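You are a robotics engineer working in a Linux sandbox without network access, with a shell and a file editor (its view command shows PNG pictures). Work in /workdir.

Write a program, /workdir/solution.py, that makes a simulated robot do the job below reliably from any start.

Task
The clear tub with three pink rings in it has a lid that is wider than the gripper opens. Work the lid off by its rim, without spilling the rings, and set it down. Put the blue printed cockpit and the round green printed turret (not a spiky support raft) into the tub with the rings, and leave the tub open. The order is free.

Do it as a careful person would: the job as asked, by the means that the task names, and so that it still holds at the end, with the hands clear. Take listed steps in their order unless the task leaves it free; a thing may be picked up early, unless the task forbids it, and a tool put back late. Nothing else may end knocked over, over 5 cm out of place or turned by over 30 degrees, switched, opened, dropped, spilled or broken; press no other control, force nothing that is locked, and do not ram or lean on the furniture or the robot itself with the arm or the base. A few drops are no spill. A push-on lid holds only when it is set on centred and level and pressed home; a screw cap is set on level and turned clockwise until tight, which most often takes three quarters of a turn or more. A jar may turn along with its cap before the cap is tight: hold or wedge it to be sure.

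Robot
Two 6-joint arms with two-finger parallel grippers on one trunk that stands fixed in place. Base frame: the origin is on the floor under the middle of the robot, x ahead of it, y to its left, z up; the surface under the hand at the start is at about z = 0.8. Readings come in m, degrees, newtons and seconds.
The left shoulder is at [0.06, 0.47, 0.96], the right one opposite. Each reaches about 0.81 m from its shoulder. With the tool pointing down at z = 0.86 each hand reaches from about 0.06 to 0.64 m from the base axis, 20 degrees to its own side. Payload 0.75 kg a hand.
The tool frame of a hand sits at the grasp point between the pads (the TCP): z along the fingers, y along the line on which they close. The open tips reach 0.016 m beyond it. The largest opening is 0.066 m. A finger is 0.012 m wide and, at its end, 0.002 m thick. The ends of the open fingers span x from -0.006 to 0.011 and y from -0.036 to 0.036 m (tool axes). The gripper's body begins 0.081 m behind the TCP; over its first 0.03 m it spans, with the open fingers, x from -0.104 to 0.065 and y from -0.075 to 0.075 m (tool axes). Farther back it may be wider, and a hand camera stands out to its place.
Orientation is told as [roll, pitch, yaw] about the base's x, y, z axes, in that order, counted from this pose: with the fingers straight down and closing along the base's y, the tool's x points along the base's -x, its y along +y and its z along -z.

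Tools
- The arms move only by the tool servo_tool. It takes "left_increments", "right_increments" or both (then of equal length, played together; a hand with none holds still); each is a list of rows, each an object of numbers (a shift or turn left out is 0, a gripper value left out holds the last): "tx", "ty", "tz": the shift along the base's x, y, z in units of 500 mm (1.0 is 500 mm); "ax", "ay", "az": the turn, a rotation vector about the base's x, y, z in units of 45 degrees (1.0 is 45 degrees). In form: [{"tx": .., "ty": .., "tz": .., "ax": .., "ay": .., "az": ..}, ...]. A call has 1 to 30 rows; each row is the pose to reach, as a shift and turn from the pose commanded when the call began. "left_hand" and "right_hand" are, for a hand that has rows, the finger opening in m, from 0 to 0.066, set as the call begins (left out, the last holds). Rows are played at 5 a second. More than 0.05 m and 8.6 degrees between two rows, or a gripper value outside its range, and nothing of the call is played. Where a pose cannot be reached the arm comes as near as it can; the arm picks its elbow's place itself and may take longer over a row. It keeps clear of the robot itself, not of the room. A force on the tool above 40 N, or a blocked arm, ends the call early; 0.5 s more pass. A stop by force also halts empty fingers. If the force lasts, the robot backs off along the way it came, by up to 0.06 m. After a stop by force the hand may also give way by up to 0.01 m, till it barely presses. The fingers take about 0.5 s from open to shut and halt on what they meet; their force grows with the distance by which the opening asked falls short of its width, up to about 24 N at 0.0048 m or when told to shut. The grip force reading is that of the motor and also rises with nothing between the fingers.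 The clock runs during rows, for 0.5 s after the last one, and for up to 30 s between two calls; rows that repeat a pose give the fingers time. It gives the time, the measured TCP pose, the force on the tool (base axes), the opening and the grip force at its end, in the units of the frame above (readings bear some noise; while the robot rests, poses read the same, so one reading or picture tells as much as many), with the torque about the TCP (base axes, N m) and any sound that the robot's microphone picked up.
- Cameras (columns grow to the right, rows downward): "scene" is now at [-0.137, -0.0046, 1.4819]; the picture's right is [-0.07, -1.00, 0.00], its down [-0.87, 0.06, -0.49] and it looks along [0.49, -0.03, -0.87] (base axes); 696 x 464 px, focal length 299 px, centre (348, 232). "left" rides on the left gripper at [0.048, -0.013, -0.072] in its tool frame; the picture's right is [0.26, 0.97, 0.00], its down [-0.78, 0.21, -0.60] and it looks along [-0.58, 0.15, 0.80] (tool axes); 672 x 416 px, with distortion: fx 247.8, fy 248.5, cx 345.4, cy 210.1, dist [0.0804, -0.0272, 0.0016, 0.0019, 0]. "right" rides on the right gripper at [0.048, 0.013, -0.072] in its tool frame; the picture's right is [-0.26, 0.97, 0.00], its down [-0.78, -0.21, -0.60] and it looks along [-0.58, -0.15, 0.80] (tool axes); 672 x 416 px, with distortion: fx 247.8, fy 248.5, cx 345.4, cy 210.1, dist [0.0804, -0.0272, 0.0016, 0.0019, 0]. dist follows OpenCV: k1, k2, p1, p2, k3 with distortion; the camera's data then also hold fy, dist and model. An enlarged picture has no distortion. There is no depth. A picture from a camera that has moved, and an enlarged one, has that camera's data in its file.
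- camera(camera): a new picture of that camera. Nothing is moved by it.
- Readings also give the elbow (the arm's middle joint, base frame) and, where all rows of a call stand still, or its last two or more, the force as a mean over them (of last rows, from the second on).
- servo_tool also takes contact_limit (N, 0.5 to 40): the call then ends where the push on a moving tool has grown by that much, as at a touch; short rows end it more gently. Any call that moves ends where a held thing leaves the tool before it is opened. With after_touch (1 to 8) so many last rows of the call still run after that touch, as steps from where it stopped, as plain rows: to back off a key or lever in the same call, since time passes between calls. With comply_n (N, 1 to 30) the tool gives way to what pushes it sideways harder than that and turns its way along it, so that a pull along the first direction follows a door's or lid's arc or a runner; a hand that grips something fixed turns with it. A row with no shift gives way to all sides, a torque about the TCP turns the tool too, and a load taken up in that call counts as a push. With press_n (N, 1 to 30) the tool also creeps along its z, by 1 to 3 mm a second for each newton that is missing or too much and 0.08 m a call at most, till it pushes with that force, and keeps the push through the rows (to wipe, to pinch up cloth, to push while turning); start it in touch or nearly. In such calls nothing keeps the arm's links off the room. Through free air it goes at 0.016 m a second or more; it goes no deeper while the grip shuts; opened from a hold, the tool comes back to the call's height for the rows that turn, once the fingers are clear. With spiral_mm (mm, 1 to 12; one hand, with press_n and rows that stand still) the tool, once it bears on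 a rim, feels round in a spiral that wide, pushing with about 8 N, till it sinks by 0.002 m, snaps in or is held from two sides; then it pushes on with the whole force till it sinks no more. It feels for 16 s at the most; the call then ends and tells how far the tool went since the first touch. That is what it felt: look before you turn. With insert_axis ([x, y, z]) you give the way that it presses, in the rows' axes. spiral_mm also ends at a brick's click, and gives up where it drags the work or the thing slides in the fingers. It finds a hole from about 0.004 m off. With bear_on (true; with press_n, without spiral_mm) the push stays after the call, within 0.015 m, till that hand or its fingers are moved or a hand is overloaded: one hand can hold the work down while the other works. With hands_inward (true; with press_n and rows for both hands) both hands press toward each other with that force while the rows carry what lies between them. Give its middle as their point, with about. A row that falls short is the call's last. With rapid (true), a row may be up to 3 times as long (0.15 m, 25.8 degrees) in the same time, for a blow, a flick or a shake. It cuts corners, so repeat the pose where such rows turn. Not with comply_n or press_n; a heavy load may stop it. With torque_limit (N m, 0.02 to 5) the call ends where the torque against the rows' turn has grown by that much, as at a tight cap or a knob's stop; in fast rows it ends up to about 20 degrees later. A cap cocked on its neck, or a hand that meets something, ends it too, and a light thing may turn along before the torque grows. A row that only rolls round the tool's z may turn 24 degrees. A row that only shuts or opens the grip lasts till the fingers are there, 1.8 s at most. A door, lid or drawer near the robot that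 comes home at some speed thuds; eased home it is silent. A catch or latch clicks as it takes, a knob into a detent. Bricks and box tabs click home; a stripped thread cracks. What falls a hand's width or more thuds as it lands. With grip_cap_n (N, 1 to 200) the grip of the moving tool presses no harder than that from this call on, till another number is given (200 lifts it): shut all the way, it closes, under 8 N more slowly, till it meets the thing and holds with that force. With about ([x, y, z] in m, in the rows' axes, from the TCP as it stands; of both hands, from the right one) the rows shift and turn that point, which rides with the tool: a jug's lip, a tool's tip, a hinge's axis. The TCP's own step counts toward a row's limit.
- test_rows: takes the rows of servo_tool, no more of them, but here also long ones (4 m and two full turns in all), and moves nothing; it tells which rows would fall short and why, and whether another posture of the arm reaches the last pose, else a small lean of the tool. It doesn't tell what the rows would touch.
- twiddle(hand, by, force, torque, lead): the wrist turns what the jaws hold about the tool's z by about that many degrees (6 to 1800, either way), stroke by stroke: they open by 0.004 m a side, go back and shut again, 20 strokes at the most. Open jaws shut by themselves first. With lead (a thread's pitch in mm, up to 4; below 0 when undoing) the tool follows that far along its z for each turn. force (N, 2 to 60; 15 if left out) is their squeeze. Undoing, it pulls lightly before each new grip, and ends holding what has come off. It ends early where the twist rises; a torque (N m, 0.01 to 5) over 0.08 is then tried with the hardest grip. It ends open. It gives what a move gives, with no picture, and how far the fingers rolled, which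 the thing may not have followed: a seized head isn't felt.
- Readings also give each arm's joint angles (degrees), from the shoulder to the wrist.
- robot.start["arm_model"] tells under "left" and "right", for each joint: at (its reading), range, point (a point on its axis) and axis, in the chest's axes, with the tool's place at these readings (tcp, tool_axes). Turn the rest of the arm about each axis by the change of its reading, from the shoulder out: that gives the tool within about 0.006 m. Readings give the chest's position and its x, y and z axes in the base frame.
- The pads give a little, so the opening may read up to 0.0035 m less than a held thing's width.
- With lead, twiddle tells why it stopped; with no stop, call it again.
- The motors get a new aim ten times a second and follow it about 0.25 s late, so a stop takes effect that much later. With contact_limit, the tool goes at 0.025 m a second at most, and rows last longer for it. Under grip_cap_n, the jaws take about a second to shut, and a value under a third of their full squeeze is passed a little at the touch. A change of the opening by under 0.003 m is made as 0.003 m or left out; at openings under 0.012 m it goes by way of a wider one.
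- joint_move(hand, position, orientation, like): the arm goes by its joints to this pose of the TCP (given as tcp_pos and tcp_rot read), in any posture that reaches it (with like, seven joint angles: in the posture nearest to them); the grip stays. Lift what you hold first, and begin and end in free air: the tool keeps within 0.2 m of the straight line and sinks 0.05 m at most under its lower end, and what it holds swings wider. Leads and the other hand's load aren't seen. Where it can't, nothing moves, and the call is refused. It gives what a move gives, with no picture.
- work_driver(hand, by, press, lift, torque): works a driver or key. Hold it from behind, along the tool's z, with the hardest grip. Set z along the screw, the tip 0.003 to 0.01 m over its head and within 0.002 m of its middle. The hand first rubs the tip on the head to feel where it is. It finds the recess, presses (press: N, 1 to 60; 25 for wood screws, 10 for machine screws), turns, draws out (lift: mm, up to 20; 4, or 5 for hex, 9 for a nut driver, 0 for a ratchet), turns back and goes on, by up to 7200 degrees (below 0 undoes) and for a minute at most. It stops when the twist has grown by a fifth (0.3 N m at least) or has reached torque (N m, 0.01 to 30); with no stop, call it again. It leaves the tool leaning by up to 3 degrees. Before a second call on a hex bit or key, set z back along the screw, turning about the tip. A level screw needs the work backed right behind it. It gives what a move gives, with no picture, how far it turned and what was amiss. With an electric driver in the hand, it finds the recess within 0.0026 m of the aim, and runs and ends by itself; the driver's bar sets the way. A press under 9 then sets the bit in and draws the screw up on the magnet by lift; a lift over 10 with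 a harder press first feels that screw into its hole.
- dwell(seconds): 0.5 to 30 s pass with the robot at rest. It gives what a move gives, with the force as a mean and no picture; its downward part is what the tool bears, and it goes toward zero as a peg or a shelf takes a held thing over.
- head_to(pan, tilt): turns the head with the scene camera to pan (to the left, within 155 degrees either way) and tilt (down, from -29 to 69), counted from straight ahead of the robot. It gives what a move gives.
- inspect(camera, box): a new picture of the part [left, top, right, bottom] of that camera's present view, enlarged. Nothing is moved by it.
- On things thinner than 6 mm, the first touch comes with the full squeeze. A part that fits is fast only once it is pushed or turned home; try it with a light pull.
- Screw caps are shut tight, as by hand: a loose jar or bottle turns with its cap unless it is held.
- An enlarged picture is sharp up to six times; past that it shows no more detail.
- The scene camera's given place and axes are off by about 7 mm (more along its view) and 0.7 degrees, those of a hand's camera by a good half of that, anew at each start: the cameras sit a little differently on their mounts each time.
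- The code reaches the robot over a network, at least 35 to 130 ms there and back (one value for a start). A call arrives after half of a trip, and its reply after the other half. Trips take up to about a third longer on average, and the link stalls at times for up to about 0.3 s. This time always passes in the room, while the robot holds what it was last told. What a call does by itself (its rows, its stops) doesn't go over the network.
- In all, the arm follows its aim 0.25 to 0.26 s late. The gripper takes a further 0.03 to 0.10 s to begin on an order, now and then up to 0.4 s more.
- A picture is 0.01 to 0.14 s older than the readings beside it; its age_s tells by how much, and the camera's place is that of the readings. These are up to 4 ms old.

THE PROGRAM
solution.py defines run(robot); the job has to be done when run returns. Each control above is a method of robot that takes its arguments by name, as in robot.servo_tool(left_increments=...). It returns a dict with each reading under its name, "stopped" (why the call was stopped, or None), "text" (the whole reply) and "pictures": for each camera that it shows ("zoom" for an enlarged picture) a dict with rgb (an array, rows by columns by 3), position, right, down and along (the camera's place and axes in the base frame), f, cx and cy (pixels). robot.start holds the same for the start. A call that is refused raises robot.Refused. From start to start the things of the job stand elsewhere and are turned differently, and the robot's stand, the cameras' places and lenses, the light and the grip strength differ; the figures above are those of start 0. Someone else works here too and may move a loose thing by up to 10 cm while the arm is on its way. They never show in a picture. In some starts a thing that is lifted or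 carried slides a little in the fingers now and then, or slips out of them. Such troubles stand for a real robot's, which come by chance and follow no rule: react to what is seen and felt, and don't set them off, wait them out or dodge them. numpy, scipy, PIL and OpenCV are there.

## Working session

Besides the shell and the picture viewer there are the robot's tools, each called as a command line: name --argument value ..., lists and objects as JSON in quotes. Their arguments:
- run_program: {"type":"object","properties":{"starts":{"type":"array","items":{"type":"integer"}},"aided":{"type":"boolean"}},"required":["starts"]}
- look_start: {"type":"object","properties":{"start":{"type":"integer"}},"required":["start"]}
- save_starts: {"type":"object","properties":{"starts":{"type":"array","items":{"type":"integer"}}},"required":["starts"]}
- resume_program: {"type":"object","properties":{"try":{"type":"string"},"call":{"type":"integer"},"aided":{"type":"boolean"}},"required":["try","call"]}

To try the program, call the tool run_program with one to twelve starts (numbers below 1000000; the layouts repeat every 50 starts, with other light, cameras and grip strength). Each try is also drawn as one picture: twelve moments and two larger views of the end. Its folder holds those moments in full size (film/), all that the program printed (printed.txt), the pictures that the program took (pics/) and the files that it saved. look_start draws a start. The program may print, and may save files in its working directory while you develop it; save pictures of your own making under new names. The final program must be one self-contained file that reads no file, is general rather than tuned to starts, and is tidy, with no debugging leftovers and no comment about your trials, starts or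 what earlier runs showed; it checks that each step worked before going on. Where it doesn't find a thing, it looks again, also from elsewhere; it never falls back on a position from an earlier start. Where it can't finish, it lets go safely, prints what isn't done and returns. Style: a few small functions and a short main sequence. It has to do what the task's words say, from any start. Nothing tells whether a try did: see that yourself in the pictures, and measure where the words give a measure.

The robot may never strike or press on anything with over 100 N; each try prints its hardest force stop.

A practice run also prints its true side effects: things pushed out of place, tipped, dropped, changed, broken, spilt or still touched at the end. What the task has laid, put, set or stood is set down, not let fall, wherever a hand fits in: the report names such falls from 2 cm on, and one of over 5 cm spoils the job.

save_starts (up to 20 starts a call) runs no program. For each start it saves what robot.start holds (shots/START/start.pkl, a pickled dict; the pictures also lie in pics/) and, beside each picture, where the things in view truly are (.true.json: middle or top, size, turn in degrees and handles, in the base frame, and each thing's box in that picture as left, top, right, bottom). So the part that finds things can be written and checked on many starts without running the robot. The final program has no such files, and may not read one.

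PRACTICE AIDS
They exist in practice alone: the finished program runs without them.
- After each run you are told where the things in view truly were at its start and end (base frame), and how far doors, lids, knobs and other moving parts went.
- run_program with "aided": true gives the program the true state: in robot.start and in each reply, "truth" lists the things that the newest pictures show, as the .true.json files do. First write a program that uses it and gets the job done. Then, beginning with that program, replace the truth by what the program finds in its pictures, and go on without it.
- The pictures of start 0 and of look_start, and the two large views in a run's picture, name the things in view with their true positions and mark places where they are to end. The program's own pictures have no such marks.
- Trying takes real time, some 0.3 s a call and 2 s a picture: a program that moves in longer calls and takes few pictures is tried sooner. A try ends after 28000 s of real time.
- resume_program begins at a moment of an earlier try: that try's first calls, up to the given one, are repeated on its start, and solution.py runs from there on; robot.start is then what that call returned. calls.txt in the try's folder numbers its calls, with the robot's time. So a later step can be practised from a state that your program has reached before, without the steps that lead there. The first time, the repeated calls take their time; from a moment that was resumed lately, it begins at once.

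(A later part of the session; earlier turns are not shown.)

```bash
cd /workdir && cut -c1-200 runs/013_start0/printed.txt | head -70; ls runs/013_start0 runs/014_start0 runs/014_start0/pics; cat x1.py
```

```text
# l 4.1 [0.2811, 0.4467, 1.0662] [-0.9, 0.2, -5.3] F [11.7, -1.9, 6.6] w 0.066 0.0 J [5, -26, 0, 114, 1, 92, 0]
# r 6.7 [0.2798, -0.4483, 1.0634] [0.8, 0.5, 5.4] F [10.2, 0.8, 7.1] w 0.066 0.0 J [5, -26, 0, 114, 1, 92, 0]
      TRUE [('int tub', [0.33, -0.1, 0.836], -90.0, 0), ('cockpit', [0.375, 0.044, 0.812], -170.0, 0), (' turret', [0.401, 0.211, 0.814], -140.0, 0), ('tub lid', [0.33, -0.1, 0.87], -90.0, 0), ('cockp
   tub Seen(pos=array([ 0.326, -0.082,  0.874]), yaw=np.float64(0.0), score=np.float32(0.39133573))
   lid place (np.float64(-5.551115123125783e-17), np.float64(-0.23))
   tub Seen(pos=array([ 0.326, -0.082,  0.874]), yaw=np.float64(0.0), score=np.float32(0.38957095))
# l 12.3 [0.3378, 0.082, 0.9785] [-1.3, -49.7, -88.8] F [-11.3, 9.2, -1.4] w 0.0561 0.2 J [40, 8, 0, 110, 60, 43, -88]
# l 13.7 [0.3445, 0.0674, 0.8797] [1.0, -50.9, -91.2] F [3.4, -1.0, 4.6] w 0.0561 0.0 J [41, 21, 0, 114, 82, 36, -116]
# l 14.6 [0.3408, 0.0704, 0.8537] [-0.1, -50.1, -89.8] F [1.6, 0.3, 4.5] w 0.0561 0.0 J [41, 24, 0, 115, 86, 35, -122]
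# r 18.0 [0.3088, -0.2412, 0.9817] [2.3, -60.4, 93.3] F [-11.3, -3.4, -1.9] w 0.0561 0.0 J [12, -5, 0, 132, 69, 68, -121]
# r 19.4 [0.3205, -0.2355, 0.8773] [-2.1, -60.4, 97.8] F [5.3, 0.1, 3.8] w 0.0561 0.1 J [12, 14, 0, 135, 80, 61, -147]
# r 20.2 [0.3139, -0.236, 0.8531] [-0.1, -60.0, 95.5] F [4.6, -0.1, 4.3] w 0.0561 0.1 J [13, 18, 0, 137, 83, 60, -151]
   now Seen(pos=array([ 0.326, -0.082,  0.874]), yaw=np.float64(0.0), score=np.float32(0.4232919))
   tips off [-0.007  0.017] 0.07800000000000001
# l 22.7 [0.3432, 0.0291, 0.8498] [-1.2, -49.4, -88.9] F [-9.5, 11.7, 4.3] w 0.0561 0.0 J [46, 29, 0, 107, 82, 33, -113]
# l 23.5 [0.3464, 0.0258, 0.8526] [0.0, -49.9, -90.1] F [-9.9, 9.9, 5.4] w 0.0561 0.1 J [46, 29, 0, 106, 83, 33, -114]
# l 24.7 [0.3486, 0.0033, 0.8553] [0.0, -50.0, -89.8] F [-10.2, 13.3, 4.3] w 0.0561 0.1 J [47, 31, 0, 102, 80, 32, -109]
# r 25.5 [0.3165, -0.2272, 0.8487] [1.3, -59.8, 94.5] F [-10.4, -4.4, 6.1] w 0.0561 0.0 J [14, 20, 0, 135, 84, 59, -151]
# r 26.3 [0.3212, -0.2242, 0.8506] [0.4, -59.9, 95.0] F [-9.8, -3.8, 5.1] w 0.0561 0.1 J [15, 20, 0, 135, 84, 59, -150]
# r 29.5 [0.323, -0.223, 0.8503] [0.6, -59.8, 94.6] F [-6.2, -7.5, 3.9] w 0.0558 0.3 J [15, 20, 0, 134, 84, 59, -150]
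# r 30.3 [0.3234, -0.2206, 0.8504] [0.7, -59.8, 94.1] F [-10.8, -12.0, 6.3] w 0.0555 0.1 J [16, 20, 0, 134, 85, 58, -150]
# r 31.1 [0.3237, -0.2186, 0.8503] [0.8, -59.7, 93.8] F [-9.4, -13.8, 8.0] w 0.0555 0.1 J [16, 20, 0, 134, 85, 58, -149]
# r 31.9 [0.3248, -0.2169, 0.8506] [0.9, -59.7, 93.6] F [-12.7, -16.2, 7.8] w 0.0552 0.1 J [16, 20, 0, 134, 86, 58, -149]
# r 33.1 [0.326, -0.2148, 0.8516] [7.3, -60.0, 87.8] F [-13.1, -13.8, 8.9] w 0.0552 0.0 J [16, 21, 0, 133, 84, 59, -145]
   A [ 0.352  -0.199   0.8419] B [ 0.297  -0.203   0.8454]
# r 34.2 [0.3269, -0.213, 0.853] [13.9, -59.6, 82.0] F [-14.0, -16.0, 10.1] w 0.0552 0.0 J [16, 21, 0, 131, 82, 60, -140]
   A [ 0.3523 -0.1973  0.8418] B [ 0.2976 -0.2011  0.8485]
# r 35.2 [0.3272, -0.2128, 0.8547] [20.9, -58.8, 75.8] F [-14.3, -16.7, 8.2] w 0.0552 0.1 J [16, 22, 0, 130, 80, 62, -136]
   A [ 0.3519 -0.1972  0.8419] B [ 0.2977 -0.2008  0.8521]
# r 36.2 [0.3284, -0.2123, 0.856] [27.1, -58.1, 70.9] F [-13.9, -16.6, 9.2] w 0.0549 0.1 J [16, 23, 0, 128, 79, 64, -132]
   A [ 0.352  -0.1965  0.8419] B [ 0.2989 -0.2005  0.8551]
# r 37.2 [0.3295, -0.2117, 0.8576] [32.9, -56.9, 66.1] F [-13.8, -17.2, 10.1] w 0.0549 0.1 J [15, 24, 0, 127, 77, 66, -128]
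   A [ 0.3522 -0.1958  0.8421] B [ 0.3    -0.2     0.8584]
# r 38.3 [0.3304, -0.2113, 0.8589] [38.9, -55.4, 61.1] F [-13.4, -17.5, 9.8] w 0.0546 0.1 J [15, 25, 0, 125, 76, 68, -124]
   A [ 0.352  -0.1954  0.8421] B [ 0.3011 -0.1996  0.8616]
# r 39.3 [0.3313, -0.2109, 0.86] [44.1, -53.3, 56.7] F [-15.4, -18.3, 9.1] w 0.0546 0.0 J [15, 26, 0, 124, 75, 69, -120]
   A [ 0.3518 -0.1951  0.8418] B [ 0.3023 -0.1991  0.8645]
# r 40.3 [0.3324, -0.2107, 0.8612] [48.8, -51.3, 52.9] F [-15.1, -17.6, 10.0] w 0.0549 0.0 J [15, 27, 0, 122, 74, 71, -116]
   A [ 0.3519 -0.1949  0.8417] B [ 0.3036 -0.1988  0.8675]
# r 41.3 [0.3336, -0.2107, 0.8625] [53.0, -49.3, 49.8] F [-14.0, -18.0, 10.0] w 0.0546 0.0 J [14, 28, 0, 121, 73, 73, -113]
   A [ 0.3518 -0.1949  0.842 ] B [ 0.3053 -0.1989  0.8704]
# r 42.4 [0.3341, -0.2105, 0.8628] [56.9, -47.2, 46.8] F [-14.2, -16.7, 9.5] w 0.0552 0.2 J [14, 29, 0, 120, 73, 75, -110]
   A [ 0.3513 -0.1946  0.8412] B [ 0.3061 -0.1987  0.8726]
   popped False toe 5.5 sag 0.014
# r 43.4 [0.334, -0.2107, 0.8549] [49.3, -51.1, 52.9] F [10.3, -9.2, -2.8] w 0.0549 0.0 J [15, 28, 0, 122, 74, 71, -117]
# r 44.8 [0.3315, -0.2458, 0.8537] [49.4, -51.5, 53.1] F [11.6, 3.3, -9.6] w 0.0561 0.1 J [9, 28, 0, 124, 69, 74, -120]
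# l 46.2 [0.3482, 0.0454, 0.8426] [-0.8, -49.1, -89.3] F [10.0, -11.7, -8.3] w 0.0561 0.0 J [43, 29, 0, 109, 84, 34, -117]
# l 47.8 [0.3498, 0.0435, 0.9964] [-1.9, -48.8, -88.5] F [-2.0, 0.5, -8.9] w 0.0561 0.1 J [43, 13, 0, 99, 53, 44, -78]
# l 51.0 [0.2821, 0.4491, 1.0769] [1.3, -0.8, -7.3] F [-1.5, -0.1, -10.0] w 0.066 0.1 J [6, -26, 0, 112, -1, 93, -1]
# r 52.7 [0.3333, -0.2487, 0.997] [49.7, -51.4, 52.9] F [-2.8, 1.5, -8.4] w 0.0561 0.0 J [8, 6, 0, 119, 64, 85, -95]
# r 55.9 [0.2771, -0.4464, 1.0674] [-0.4, 0.9, 7.5] F [-2.7, -1.6, -9.0] w 0.066 0.0 J [7, -26, 0, 114, 0, 93, -1]
      TRUE [('int tub', [0.335, -0.111, 0.836], -94.0, 0), ('tub lid', [0.335, -0.111, 0.87], -94.0, 0)]
   tub Seen(pos=array([ 0.338, -0.109,  0.874]), yaw=np.float64(-3.5), score=np.float32(0.40137967))
# l 60.4 [0.3612, 0.0486, 0.9827] [-1.6, -50.2, -91.3] F [-11.1, 9.8, -1.0] w 0.0561 0.1 J [41, 15, 0, 99, 57, 46, -86]
# l 62.0 [0.3623, 0.0381, 0.8791] [0.4, -50.7, -94.5] F [4.4, -2.6, 5.5] w 0.0561 0.1 J [42, 27, 0, 103, 74, 40, -109]
# l 62.8 [0.3609, 0.0415, 0.855] [0.6, -50.1, -94.3] F [4.7, -3.0, 5.2] w 0.0561 0.0 J [42, 30, 0, 105, 78, 38, -114]
# r 66.3 [0.3154, -0.2668, 0.9858] [1.7, -60.5, 92.5] F [-11.3, -2.3, -1.6] w 0.0561 0.1 J [6, -5, 0, 132, 67, 71, -122]
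# r 67.7 [0.3226, -0.2618, 0.8756] [-1.6, -60.6, 97.1] F [4.6, 0.0, 5.3] w 0.0561 0.0 J [7, 15, 0, 136, 76, 64, -148]
# r 68.5 [0.3182, -0.2635, 0.8533] [-0.1, -59.8, 95.2] F [5.7, -0.7, 5.1] w 0.0561 0.0 J [7, 18, 0, 137, 78, 62, -152]
   now Seen(pos=array([ 0.338, -0.109,  0.874]), yaw=np.float64(-3.5), score=np.float32(0.43831933))
   tips off [ 5.00000000e-04 -2.77555756e-17] 0.07900000000000001
# l 70.5 [0.3592, 0.0212, 0.8507] [-0.5, -49.6, -93.3] F [-10.5, 12.1, 4.1] w 0.0561 0.1 J [44, 32, 0, 101, 76, 37, -110]
# l 71.3 [0.3605, 0.0147, 0.8538] [0.0, -50.1, -93.8] F [-9.8, 10.5, 4.6] w 0.0561 0.0 J [44, 32, 0, 100, 76, 37, -110]
# l 72.5 [0.3588, -0.0083, 0.8542] [0.0, -50.0, -93.6] F [-11.9, 12.8, 4.6] w 0.0561 0.1 J [47, 34, 0, 96, 74, 36, -105]
# r 73.5 [0.3142, -0.2373, 0.8491] [1.3, -59.7, 93.9] F [-10.1, -3.5, 6.2] w 0.0561 0.0 J [13, 19, 0, 137, 83, 60, -151]
# r 74.3 [0.319, -0.2349, 0.8509] [0.6, -59.9, 94.2] F [-10.5, -3.3, 3.9] w 0.0561 0.0 J [13, 19, 0, 136, 83, 60, -151]
# r 77.5 [0.3208, -0.232, 0.8516] [0.7, -59.9, 94.1] F [-8.7, -6.7, 6.2] w 0.0558 0.1 J [14, 19, 0, 136, 84, 59, -150]
# r 78.3 [0.3208, -0.2306, 0.8515] [0.6, -59.9, 94.0] F [-9.6, -10.7, 6.8] w 0.0555 0.1 J [14, 19, 0, 136, 84, 59, -150]
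# r 79.2 [0.321, -0.2277, 0.8516] [0.3, -59.8, 94.4] F [-11.5, -12.7, 6.6] w 0.0555 0.1 J [14, 19, 0, 135, 84, 59, -150]
# r 80.0 [0.3216, -0.2253, 0.8516] [0.3, -59.7, 94.2] F [-12.6, -14.8, 8.2] w 0.0552 0.2 J [15, 19, 0, 135, 85, 59, -150]
runs/013_start0:
calls.txt
film
film.png
pics
printed.txt
solution.py

runs/014_start0:
calls.txt
film
film.png
pics
printed.txt
solution.py

runs/014_start0/pics:
031_zoom.json
031_zoom.png
032_right.json
032_right.png
033_left.json
033_left.png
035_zoom.json
035_zoom.png
037_zoom.json
037_zoom.png
040_zoom.json
040_zoom.png
042_zoom.json
042_zoom.png
043_right.json
043_right.png
044_left.json
044_left.png
046_zoom.json
046_zoom.png
048_zoom.json
048_zoom.png
051_zoom.json
051_zoom.png
053_zoom.json
053_zoom.png
054_right.json
054_right.png
055_left.json
055_left.png

def run(robot):
    left, right = Arm(robot, "left"), Arm(robot, "right")
    along=np.array([0,1.,0])
    def shots():
        truth(robot.inspect(camera="scene",box=[320,190,460,283])); robot.camera(camera="right"); robot.camera(camera="left")
    shots()
    for i in range(8):
        right.shift(along * np.clip(0.0006 * (18 + right.force @ along), -0.003, 0.004), 3.5 * along, swing_step=2, about=(right.tip(-1) - right.pos).tolist())
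        print("   A", right.tip(-1).round(4), "B", right.tip(1).round(4))
        if i in (3,7): shots()
        else: truth(robot.inspect(camera="scene",box=[320,190,460,283]))
```

```bash
cd /workdir && cut -c1-220 runs/011_start1/printed.txt | head -60; cut -c1-220 runs/011_start3/printed.txt | head -50
```

```text
      [('tub', [0.33, -0.203, 0.836], -90.0, 0), ('lid', [0.33, -0.203, 0.87], -90.0, 0)]
 right t 17.0 p [0.3157, -0.3114, 0.8553] r [0.8, -60.1, 92.9] F [-3.1, -16.1, 4.5] M [0.29, -0.1, -0.13] w 0.0657 g 0.1 J [-3, 17, 0, 139, 71, 66, -153] 
 left t 17.0 p [0.347, -0.0983, 0.8568] r [-0.1, -55.2, -89.9] F [-8.5, 16.6, 7.3] M [-0.03, 0.15, -0.05] w 0.0659 g 0.2 J [55, 43, 0, 81, 78, 29, -99] 
      [('tub', [0.333, -0.202, 0.836], -89.0, 0), ('lid', [0.333, -0.202, 0.87], -89.0, 0)]
   A [ 0.3479 -0.2953  0.8388] B [ 0.2822 -0.2989  0.8428] [-9.6, -11.9, 7.6] [-0.31, -0.28, -0.62] [-7.8, 16.6, 6.8]
      [('tub', [0.334, -0.202, 0.836], -88.0, 0), ('lid', [0.334, -0.202, 0.87], -88.0, 0)]
   >> heard: pop
   A [ 0.3497 -0.2949  0.8388] B [ 0.2843 -0.2986  0.8461] [-9.0, -16.4, 7.8] [-0.34, -0.42, -0.61] [-8.1, 17.4, 6.3]
      [('tub', [0.335, -0.202, 0.836], -88.0, 0), ('lid', [0.335, -0.201, 0.872], -88.0, 1)]
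      [('tub', [0.334, -0.203, 0.836], -88.0, 0), ('lid', [0.334, -0.203, 0.871], -88.0, 0)]
 right t 30.9 p [0.33, -0.3064, 0.8779] r [70.2, 0.1, -0.4] F [6.3, -8.1, 2.0] M [0.13, 0.06, 0.32] w 0.0359 g 0.1 J [-5, 19, 0, 138, 78, 74, -67] 
      [('tub', [0.335, -0.204, 0.836], -88.0, 0), ('lid', [0.335, -0.203, 0.871], -88.0, 0)]
 right t 33.9 p [0.3291, -0.3039, 0.8776] r [70.2, 0.2, -0.2] F [4.4, -2.8, 1.0] M [0.2, 0.0, 0.21] w 0.0359 g 0.1 J [-5, 19, 0, 138, 78, 73, -67] 
 right t 35.7 p [0.3291, -0.3038, 0.8773] r [70.1, 0.2, -0.3] F [3.3, -1.5, 2.0] M [0.33, 0.06, 0.16] w 0.0131 g 33.0 J [-5, 20, 0, 138, 78, 73, -67] 
      [('tub', [0.335, -0.196, 0.836], -88.0, 0), ('lid', [0.335, -0.197, 0.872], -88.0, 1)]
 right t 37.6 p [0.3289, -0.3035, 0.9019] r [70.0, 0.7, -0.4] F [9.0, -1.0, -9.1] M [-0.15, -0.18, -0.21] w 0.0116 g 33.2 J [-4, 14, 0, 138, 77, 74, -61] 
      [('tub', [0.334, -0.196, 0.836], -89.0, 0), ('lid', [0.335, -0.196, 0.885], -89.0, 8)]
 right t 39.5 p [0.3259, -0.3028, 0.9303] r [70.0, 1.5, -0.4] F [-2.5, 0.5, -9.7] M [-0.17, -0.18, -0.32] w 0.0103 g 33.5 J [-4, 8, 0, 138, 75, 76, -54] 
      [('tub', [0.333, -0.199, 0.836], -89.0, 0), ('lid', [0.332, -0.199, 0.9], -89.0, 16)]
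 right t 41.5 p [0.3257, -0.303, 0.9588] r [69.9, 1.8, -0.4] F [-2.7, 0.5, -10.1] M [-0.27, -0.15, -0.29] w 0.0101 g 32.4 J [-4, 3, 0, 137, 73, 78, -47] 
      [('tub', [0.332, -0.204, 0.836], -90.0, 0), ('lid', [0.332, -0.201, 0.924], -89.0, 19)]
 right t 43.4 p [0.3256, -0.303, 0.9883] r [69.9, 1.7, -0.2] F [-2.0, 2.0, -10.9] M [-0.21, -0.15, -0.33] w 0.0101 g 33.0 J [-4, -2, 0, 135, 72, 80, -40] 
      [('tub', [0.332, -0.204, 0.836], -90.0, 0), ('lid', [0.331, -0.201, 0.953], -89.0, 20)]
      [('tub', [0.329, -0.104, 0.836], -91.0, 0), ('lid', [0.329, -0.104, 0.87], -91.0, 0)]
 right t 15.4 p [0.3145, -0.2129, 0.8558] r [0.9, -59.8, 93.7] F [-11.5, -16.8, 10.7] M [0.22, -0.07, 0.02] w 0.0655 g 0.0 J [18, 18, 0, 136, 87, 58, -149] 
 left t 15.4 p [0.3496, 0.0039, 0.8572] r [0.6, -55.1, -90.0] F [-5.5, 14.2, 5.7] M [-0.12, 0.27, -0.14] w 0.0659 g 0.0 J [46, 31, 0, 104, 93, 34, -122] 
      [('tub', [0.333, -0.102, 0.836], -91.0, 0), ('lid', [0.333, -0.102, 0.87], -91.0, 0)]
   A [ 0.3466 -0.1959  0.8393] B [ 0.2814 -0.2006  0.8434] [-12.7, -13.7, 10.3] [-0.35, -0.37, -0.63] [-6.9, 15.2, 6.3]
      [('tub', [0.333, -0.101, 0.836], -91.0, 0), ('lid', [0.333, -0.101, 0.87], -91.0, 0)]
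   A [ 0.3469 -0.1954  0.8394] B [ 0.2824 -0.1997  0.8475] [-12.8, -16.0, 10.9] [-0.34, -0.37, -0.71] [-6.6, 16.1, 7.4]
      [('tub', [0.334, -0.101, 0.836], -91.0, 0), ('lid', [0.334, -0.101, 0.87], -91.0, 0)]
   A [ 0.3472 -0.195   0.8393] B [ 0.283  -0.1995  0.8509] [-12.7, -15.9, 10.3] [-0.34, -0.52, -0.65] [-5.0, 15.3, 6.7]
      [('tub', [0.334, -0.101, 0.836], -91.0, 0), ('lid', [0.334, -0.101, 0.87], -91.0, 0)]
   >> heard: pop
   A [ 0.3474 -0.1943  0.8386] B [ 0.2837 -0.1987  0.8542] [-11.3, -17.1, 10.6] [-0.39, -0.43, -0.62] [-5.0, 15.8, 7.7]
      [('tub', [0.334, -0.101, 0.836], -91.0, 0), ('lid', [0.335, -0.1, 0.871], -91.0, 0)]
      [('tub', [0.331, -0.105, 0.836], -91.0, 0), ('lid', [0.331, -0.105, 0.871], -91.0, 0)]
 right t 32.7 p [0.3305, -0.2086, 0.881] r [69.9, -0.1, -0.3] F [-5.5, -9.5, -2.6] M [0.15, 0.07, 0.28] w 0.036 g 0.0 J [15, 19, 0, 136, 96, 65, -64] 
      [('tub', [0.332, -0.105, 0.836], -91.0, 0), ('lid', [0.332, -0.104, 0.871], -92.0, 0)]
 right t 35.5 p [0.3303, -0.2066, 0.8814] r [69.9, -0.3, -0.1] F [-2.9, -3.2, -2.4] M [0.23, 0.04, 0.22] w 0.0361 g 0.1 J [16, 19, 0, 136, 96, 65, -64] 
 right t 37.2 p [0.3307, -0.2064, 0.8818] r [69.9, -0.9, 0.0] F [-3.8, -3.3, -0.2] M [0.13, -0.19, -0.01] w 0.0139 g 32.8 J [16, 19, 0, 136, 96, 65, -65] 
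      [('tub', [0.332, -0.097, 0.836], -91.0, 0), ('lid', [0.333, -0.097, 0.872], -91.0, 1)]
 right t 39.0 p [0.3297, -0.2051, 0.9076] r [70.0, 0.0, 0.0] F [-1.1, 0.0, -10.1] M [0.47, 0.01, 0.03] w 0.0123 g 33.3 J [16, 14, 0, 136, 93, 65, -58] 
      [('tub', [0.332, -0.096, 0.836], -92.0, 0), ('lid', [0.333, -0.096, 0.885], -92.0, 8)]
 right t 40.9 p [0.3297, -0.2049, 0.9385] r [70.0, 0.1, 0.2] F [0.1, 0.4, -10.1] M [0.47, -0.03, 0.13] w 0.0106 g 32.4 J [16, 8, 0, 135, 90, 65, -51] 
      [('tub', [0.331, -0.099, 0.836], -92.0, 0), ('lid', [0.333, -0.099, 0.901], -92.0, 16)]
 right t 42.7 p [0.3317, -0.2048, 0.9652] r [69.7, 0.5, 0.0] F [-0.1, -0.1, -11.2] M [0.19, 0.07, 0.01] w 0.0099 g 33.6 J [16, 4, 0, 133, 87, 65, -43] 
      [('tub', [0.331, -0.107, 0.836], -93.0, 0), ('lid', [0.336, -0.103, 0.917], -92.0, 22)]
 right t 44.5 p [0.3334, -0.2051, 0.9943] r [69.5, 0.4, -0.1] F [-0.1, 2.3, -9.9] M [-0.15, -0.13, -0.38] w 0.0099 g 33.7 J [16, 0, 0, 131, 84, 65, -36] 
      [('tub', [0.331, -0.108, 0.836], -93.0, 0), ('lid', [0.339, -0.104, 0.945], -92.0, 23)]
```

```bash
cd /workdir && cat mont.py; python mont.py /tmp/m.png 2 1.0 runs/014_start0/pics/031_zoom.png runs/014_start0/pics/053_zoom.png runs/014_start0/pics/032_right.png runs/014_start0/pics/033_left.png; cut -c1-200 runs/014_start0/printed.txt; cat start0/pics/000_scene.json | head -40
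```

```text
import sys
from PIL import Image, ImageDraw
out=sys.argv[1]; cols=int(sys.argv[2]); sc=float(sys.argv[3]); fs=sys.argv[4:]
ims=[Image.open(f).convert('RGB') for f in fs]
ims=[i.resize((int(i.width*sc),int(i.height*sc)),Image.LANCZOS) for i in ims]
w=max(i.width for i in ims); h=max(i.height for i in ims)
W=Image.new('RGB',(w*cols,h*((len(ims)+cols-1)//cols)))
for k,i in enumerate(ims):
    ImageDraw.Draw(i).text((3,3),fs[k].replace('runs/','').replace('/pics',''),fill=(255,255,0))
    W.paste(i,((k%cols)*w,(k//cols)*h))
W.save(out)
      TRUE [('int tub', [0.339, -0.105, 0.836], -96.0, 0), ('cockpit', [0.375, 0.044, 0.812], -170.0, 0), (' turret', [0.401, 0.211, 0.814], -140.0, 0), ('tub lid', [0.339, -0.105, 0.87], -96.0, 0)]
# r 33.3 [0.3262, -0.2147, 0.8515] [7.1, -59.8, 87.9] F [-12.2, -14.6, 8.0] w 0.0552 0.0 J [16, 21, 0, 133, 84, 59, -145]
   A [ 0.3522 -0.199   0.8418] B [ 0.2972 -0.2029  0.8452]
      TRUE [('int tub', [0.34, -0.103, 0.836], -96.0, 0), ('tub lid', [0.34, -0.103, 0.87], -96.0, 0)]
# r 34.4 [0.3267, -0.2133, 0.853] [13.4, -59.7, 82.4] F [-14.1, -16.1, 8.8] w 0.0552 0.1 J [16, 21, 0, 131, 82, 60, -141]
   A [ 0.3521 -0.1976  0.8419] B [ 0.2975 -0.2014  0.8484]
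      TRUE [('int tub', [0.34, -0.102, 0.836], -96.0, 0), ('tub lid', [0.34, -0.102, 0.87], -96.0, 0)]
# r 35.6 [0.3274, -0.2125, 0.8547] [20.9, -58.8, 75.8] F [-14.1, -16.5, 8.3] w 0.0552 0.1 J [16, 22, 0, 130, 80, 62, -136]
   A [ 0.3521 -0.1969  0.8419] B [ 0.2979 -0.2005  0.8521]
# r 36.7 [0.3285, -0.2119, 0.8561] [27.1, -58.0, 70.7] F [-13.8, -15.1, 9.3] w 0.0552 0.1 J [16, 23, 0, 128, 79, 64, -132]
   A [ 0.3523 -0.1961  0.8419] B [ 0.2989 -0.2     0.8552]
      TRUE [('int tub', [0.34, -0.101, 0.836], -96.0, 0), ('tub lid', [0.34, -0.101, 0.87], -96.0, 0)]
# r 38.0 [0.3294, -0.2114, 0.8576] [32.9, -56.6, 65.8] F [-13.6, -16.9, 9.5] w 0.0549 0.0 J [16, 24, 0, 127, 77, 65, -127]
   A [ 0.3522 -0.1957  0.842 ] B [ 0.2999 -0.1995  0.8584]
# r 39.2 [0.3309, -0.2106, 0.859] [38.5, -55.2, 61.3] F [-13.4, -19.2, 11.1] w 0.0546 0.1 J [15, 25, 0, 125, 76, 67, -124]
   A [ 0.3525 -0.1948  0.8422] B [ 0.3017 -0.1988  0.8616]
      TRUE [('int tub', [0.341, -0.1, 0.836], -96.0, 0), ('tub lid', [0.341, -0.1, 0.87], -96.0, 0)]
# r 40.3 [0.3316, -0.2101, 0.8601] [44.2, -53.4, 56.4] F [-12.8, -18.1, 9.2] w 0.0549 0.1 J [15, 26, 0, 124, 75, 69, -120]
   A [ 0.3523 -0.1944  0.8419] B [ 0.3025 -0.1982  0.8647]
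# r 41.5 [0.3328, -0.21, 0.8617] [48.5, -51.2, 53.3] F [-13.3, -17.1, 9.8] w 0.0546 0.0 J [15, 27, 0, 122, 74, 71, -116]
   A [ 0.3522 -0.1942  0.8422] B [ 0.3041 -0.1982  0.8679]
      TRUE [('int tub', [0.341, -0.099, 0.836], -96.0, 0), ('tub lid', [0.341, -0.099, 0.87], -96.0, 0)]
{"position": [-0.137, -0.0046, 1.4819], "right": [-0.0668, -0.9978, 0.0], "down": [-0.8682, 0.0581, -0.4928], "along": [0.4917, -0.0329, -0.8701], "f": 298.9, "cx": 348.0, "cy": 232.0, "age_s": 0.03}
```

View /tmp/m.png

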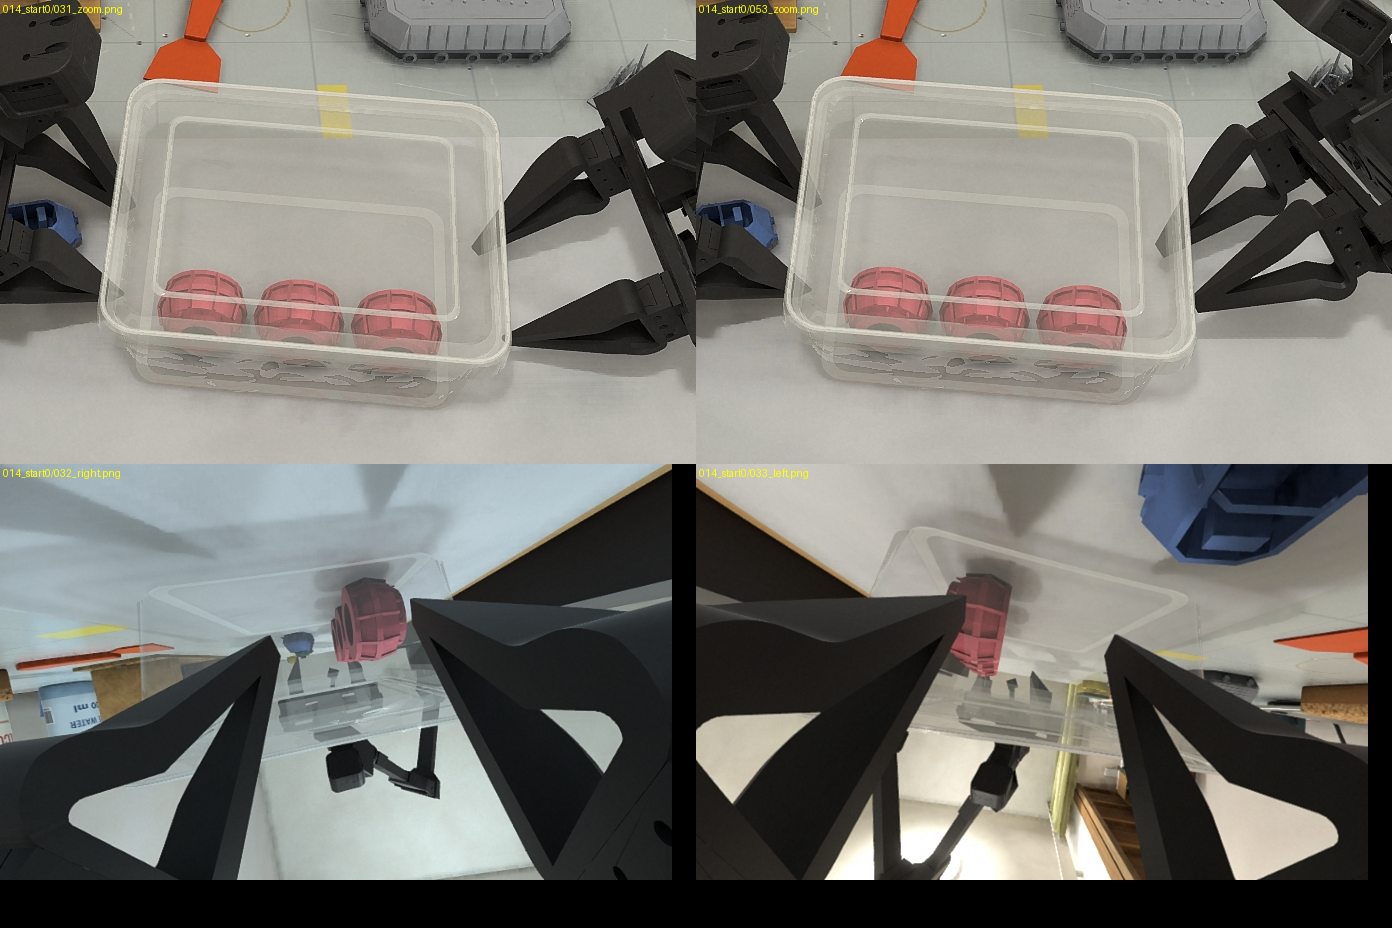

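```bash
cd /workdir && grep -h -i "heard" runs/*/printed.txt | sed -E 's/[0-9]+\.[0-9]+ //' | sort | uniq -c; grep -n -B12 -A3 "heard" runs/013_start9/printed.txt | cut -c1-190 | head -60; cat runs/013_start9/calls.txt | head -30 | cut -c1-200
```

```text
      5    >> heard: pop
      1    >> heard: snap
14-   tips off [ 0.0115 -0.023 ] 0.07900000000000001
15-# l 22.2 [0.3933, -0.0147, 0.8426] [-1.0, -49.3, -89.4] F [9.4, -6.8, -2.0] w 0.056 0.1 J [45, 39, 0, 89, 70, 35, -99]
16-# l 23.3 [0.3922, -0.0148, 0.842] [-1.3, -49.3, -89.0] F [9.8, -9.4, -7.8] w 0.056 0.0 J [45, 39, 0, 89, 70, 35, -99]
17-# l 24.3 [0.3915, -0.0175, 0.8507] [-0.2, -50.0, -90.0] F [10.4, -9.2, -9.4] w 0.056 0.0 J [45, 38, 0, 89, 71, 35, -100]
18-# l 25.1 [0.392, -0.0181, 0.8549] [0.6, -50.4, -90.9] F [12.7, -13.3, -7.9] w 0.056 0.1 J [45, 38, 0, 89, 71, 35, -100]
19-# l 26.4 [0.3952, -0.0386, 0.8741] [2.6, -51.6, -92.4] F [-11.7, 13.8, 4.1] w 0.056 0.0 J [47, 38, 0, 85, 68, 35, -96]
20-# r 27.4 [0.3659, -0.27, 0.8443] [1.4, -59.7, 94.5] F [10.6, -0.2, -5.0] w 0.056 0.1 J [5, 25, 0, 126, 73, 64, -147]
21-# r 28.4 [0.3654, -0.268, 0.8462] [2.2, -59.8, 93.5] F [13.6, -1.6, -11.4] w 0.056 0.1 J [5, 24, 0, 126, 74, 64, -146]
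22-# r 29.2 [0.3668, -0.268, 0.8508] [0.5, -59.7, 94.8] F [11.9, -3.0, -11.9] w 0.056 0.0 J [5, 24, 0, 126, 74, 64, -146]
23-# r 32.5 [0.3669, -0.2675, 0.8505] [0.1, -59.5, 95.1] F [6.7, -6.7, -9.5] w 0.056 0.0 J [6, 23, 0, 126, 74, 64, -146]
24-# r 33.3 [0.3683, -0.2663, 0.8501] [0.0, -59.3, 94.8] F [7.0, -10.2, -9.9] w 0.056 0.2 J [6, 23, 0, 126, 74, 63, -146]
25-# r 34.2 [0.3667, -0.2615, 0.8504] [-0.1, -59.4, 95.3] F [3.6, -8.7, -7.5] w 0.056 0.0 J [7, 23, 0, 126, 75, 63, -146]
26:   >> 34.2 heard: pop
27-# r 35.0 [0.368, -0.2603, 0.8506] [0.1, -59.4, 94.6] F [1.2, -13.0, -6.3] w 0.0559 0.0 J [7, 23, 0, 126, 75, 63, -146]
28-# r 35.8 [0.3689, -0.2592, 0.8505] [0.3, -59.3, 94.0] F [-2.5, -16.8, -5.8] w 0.0558 0.0 J [7, 23, 0, 126, 76, 62, -145]
29-# r 36.9 [0.371, -0.2579, 0.8528] [5.8, -58.8, 88.5] F [-7.2, -13.1, -5.1] w 0.0561 0.1 J [7, 23, 0, 125, 74, 63, -141]
1 1.2 s head_to
2 1.3 s camera
3 4.4 s servo_tool
4 6.4 s servo_tool
5 6.6 s camera
6 6.9 s inspect
7 7.9 s camera
8 8.2 s inspect
9 12.3 s servo_tool
10 13.6 s servo_tool
11 14.6 s servo_tool
12 18.0 s servo_tool
13 19.5 s servo_tool
14 20.3 s servo_tool
15 20.5 s inspect
16 22.2 s servo_tool
17 23.3 s servo_tool
18 24.3 s servo_tool
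19 25.1 s servo_tool
20 26.4 s servo_tool
21 27.4 s servo_tool
22 28.4 s servo_tool
23 29.2 s servo_tool
24 32.5 s servo_tool
25 33.3 s servo_tool
26 34.2 s servo_tool
27 35.0 s servo_tool
28 35.8 s servo_tool
29 36.9 s servo_tool
30 37.9 s servo_tool
```

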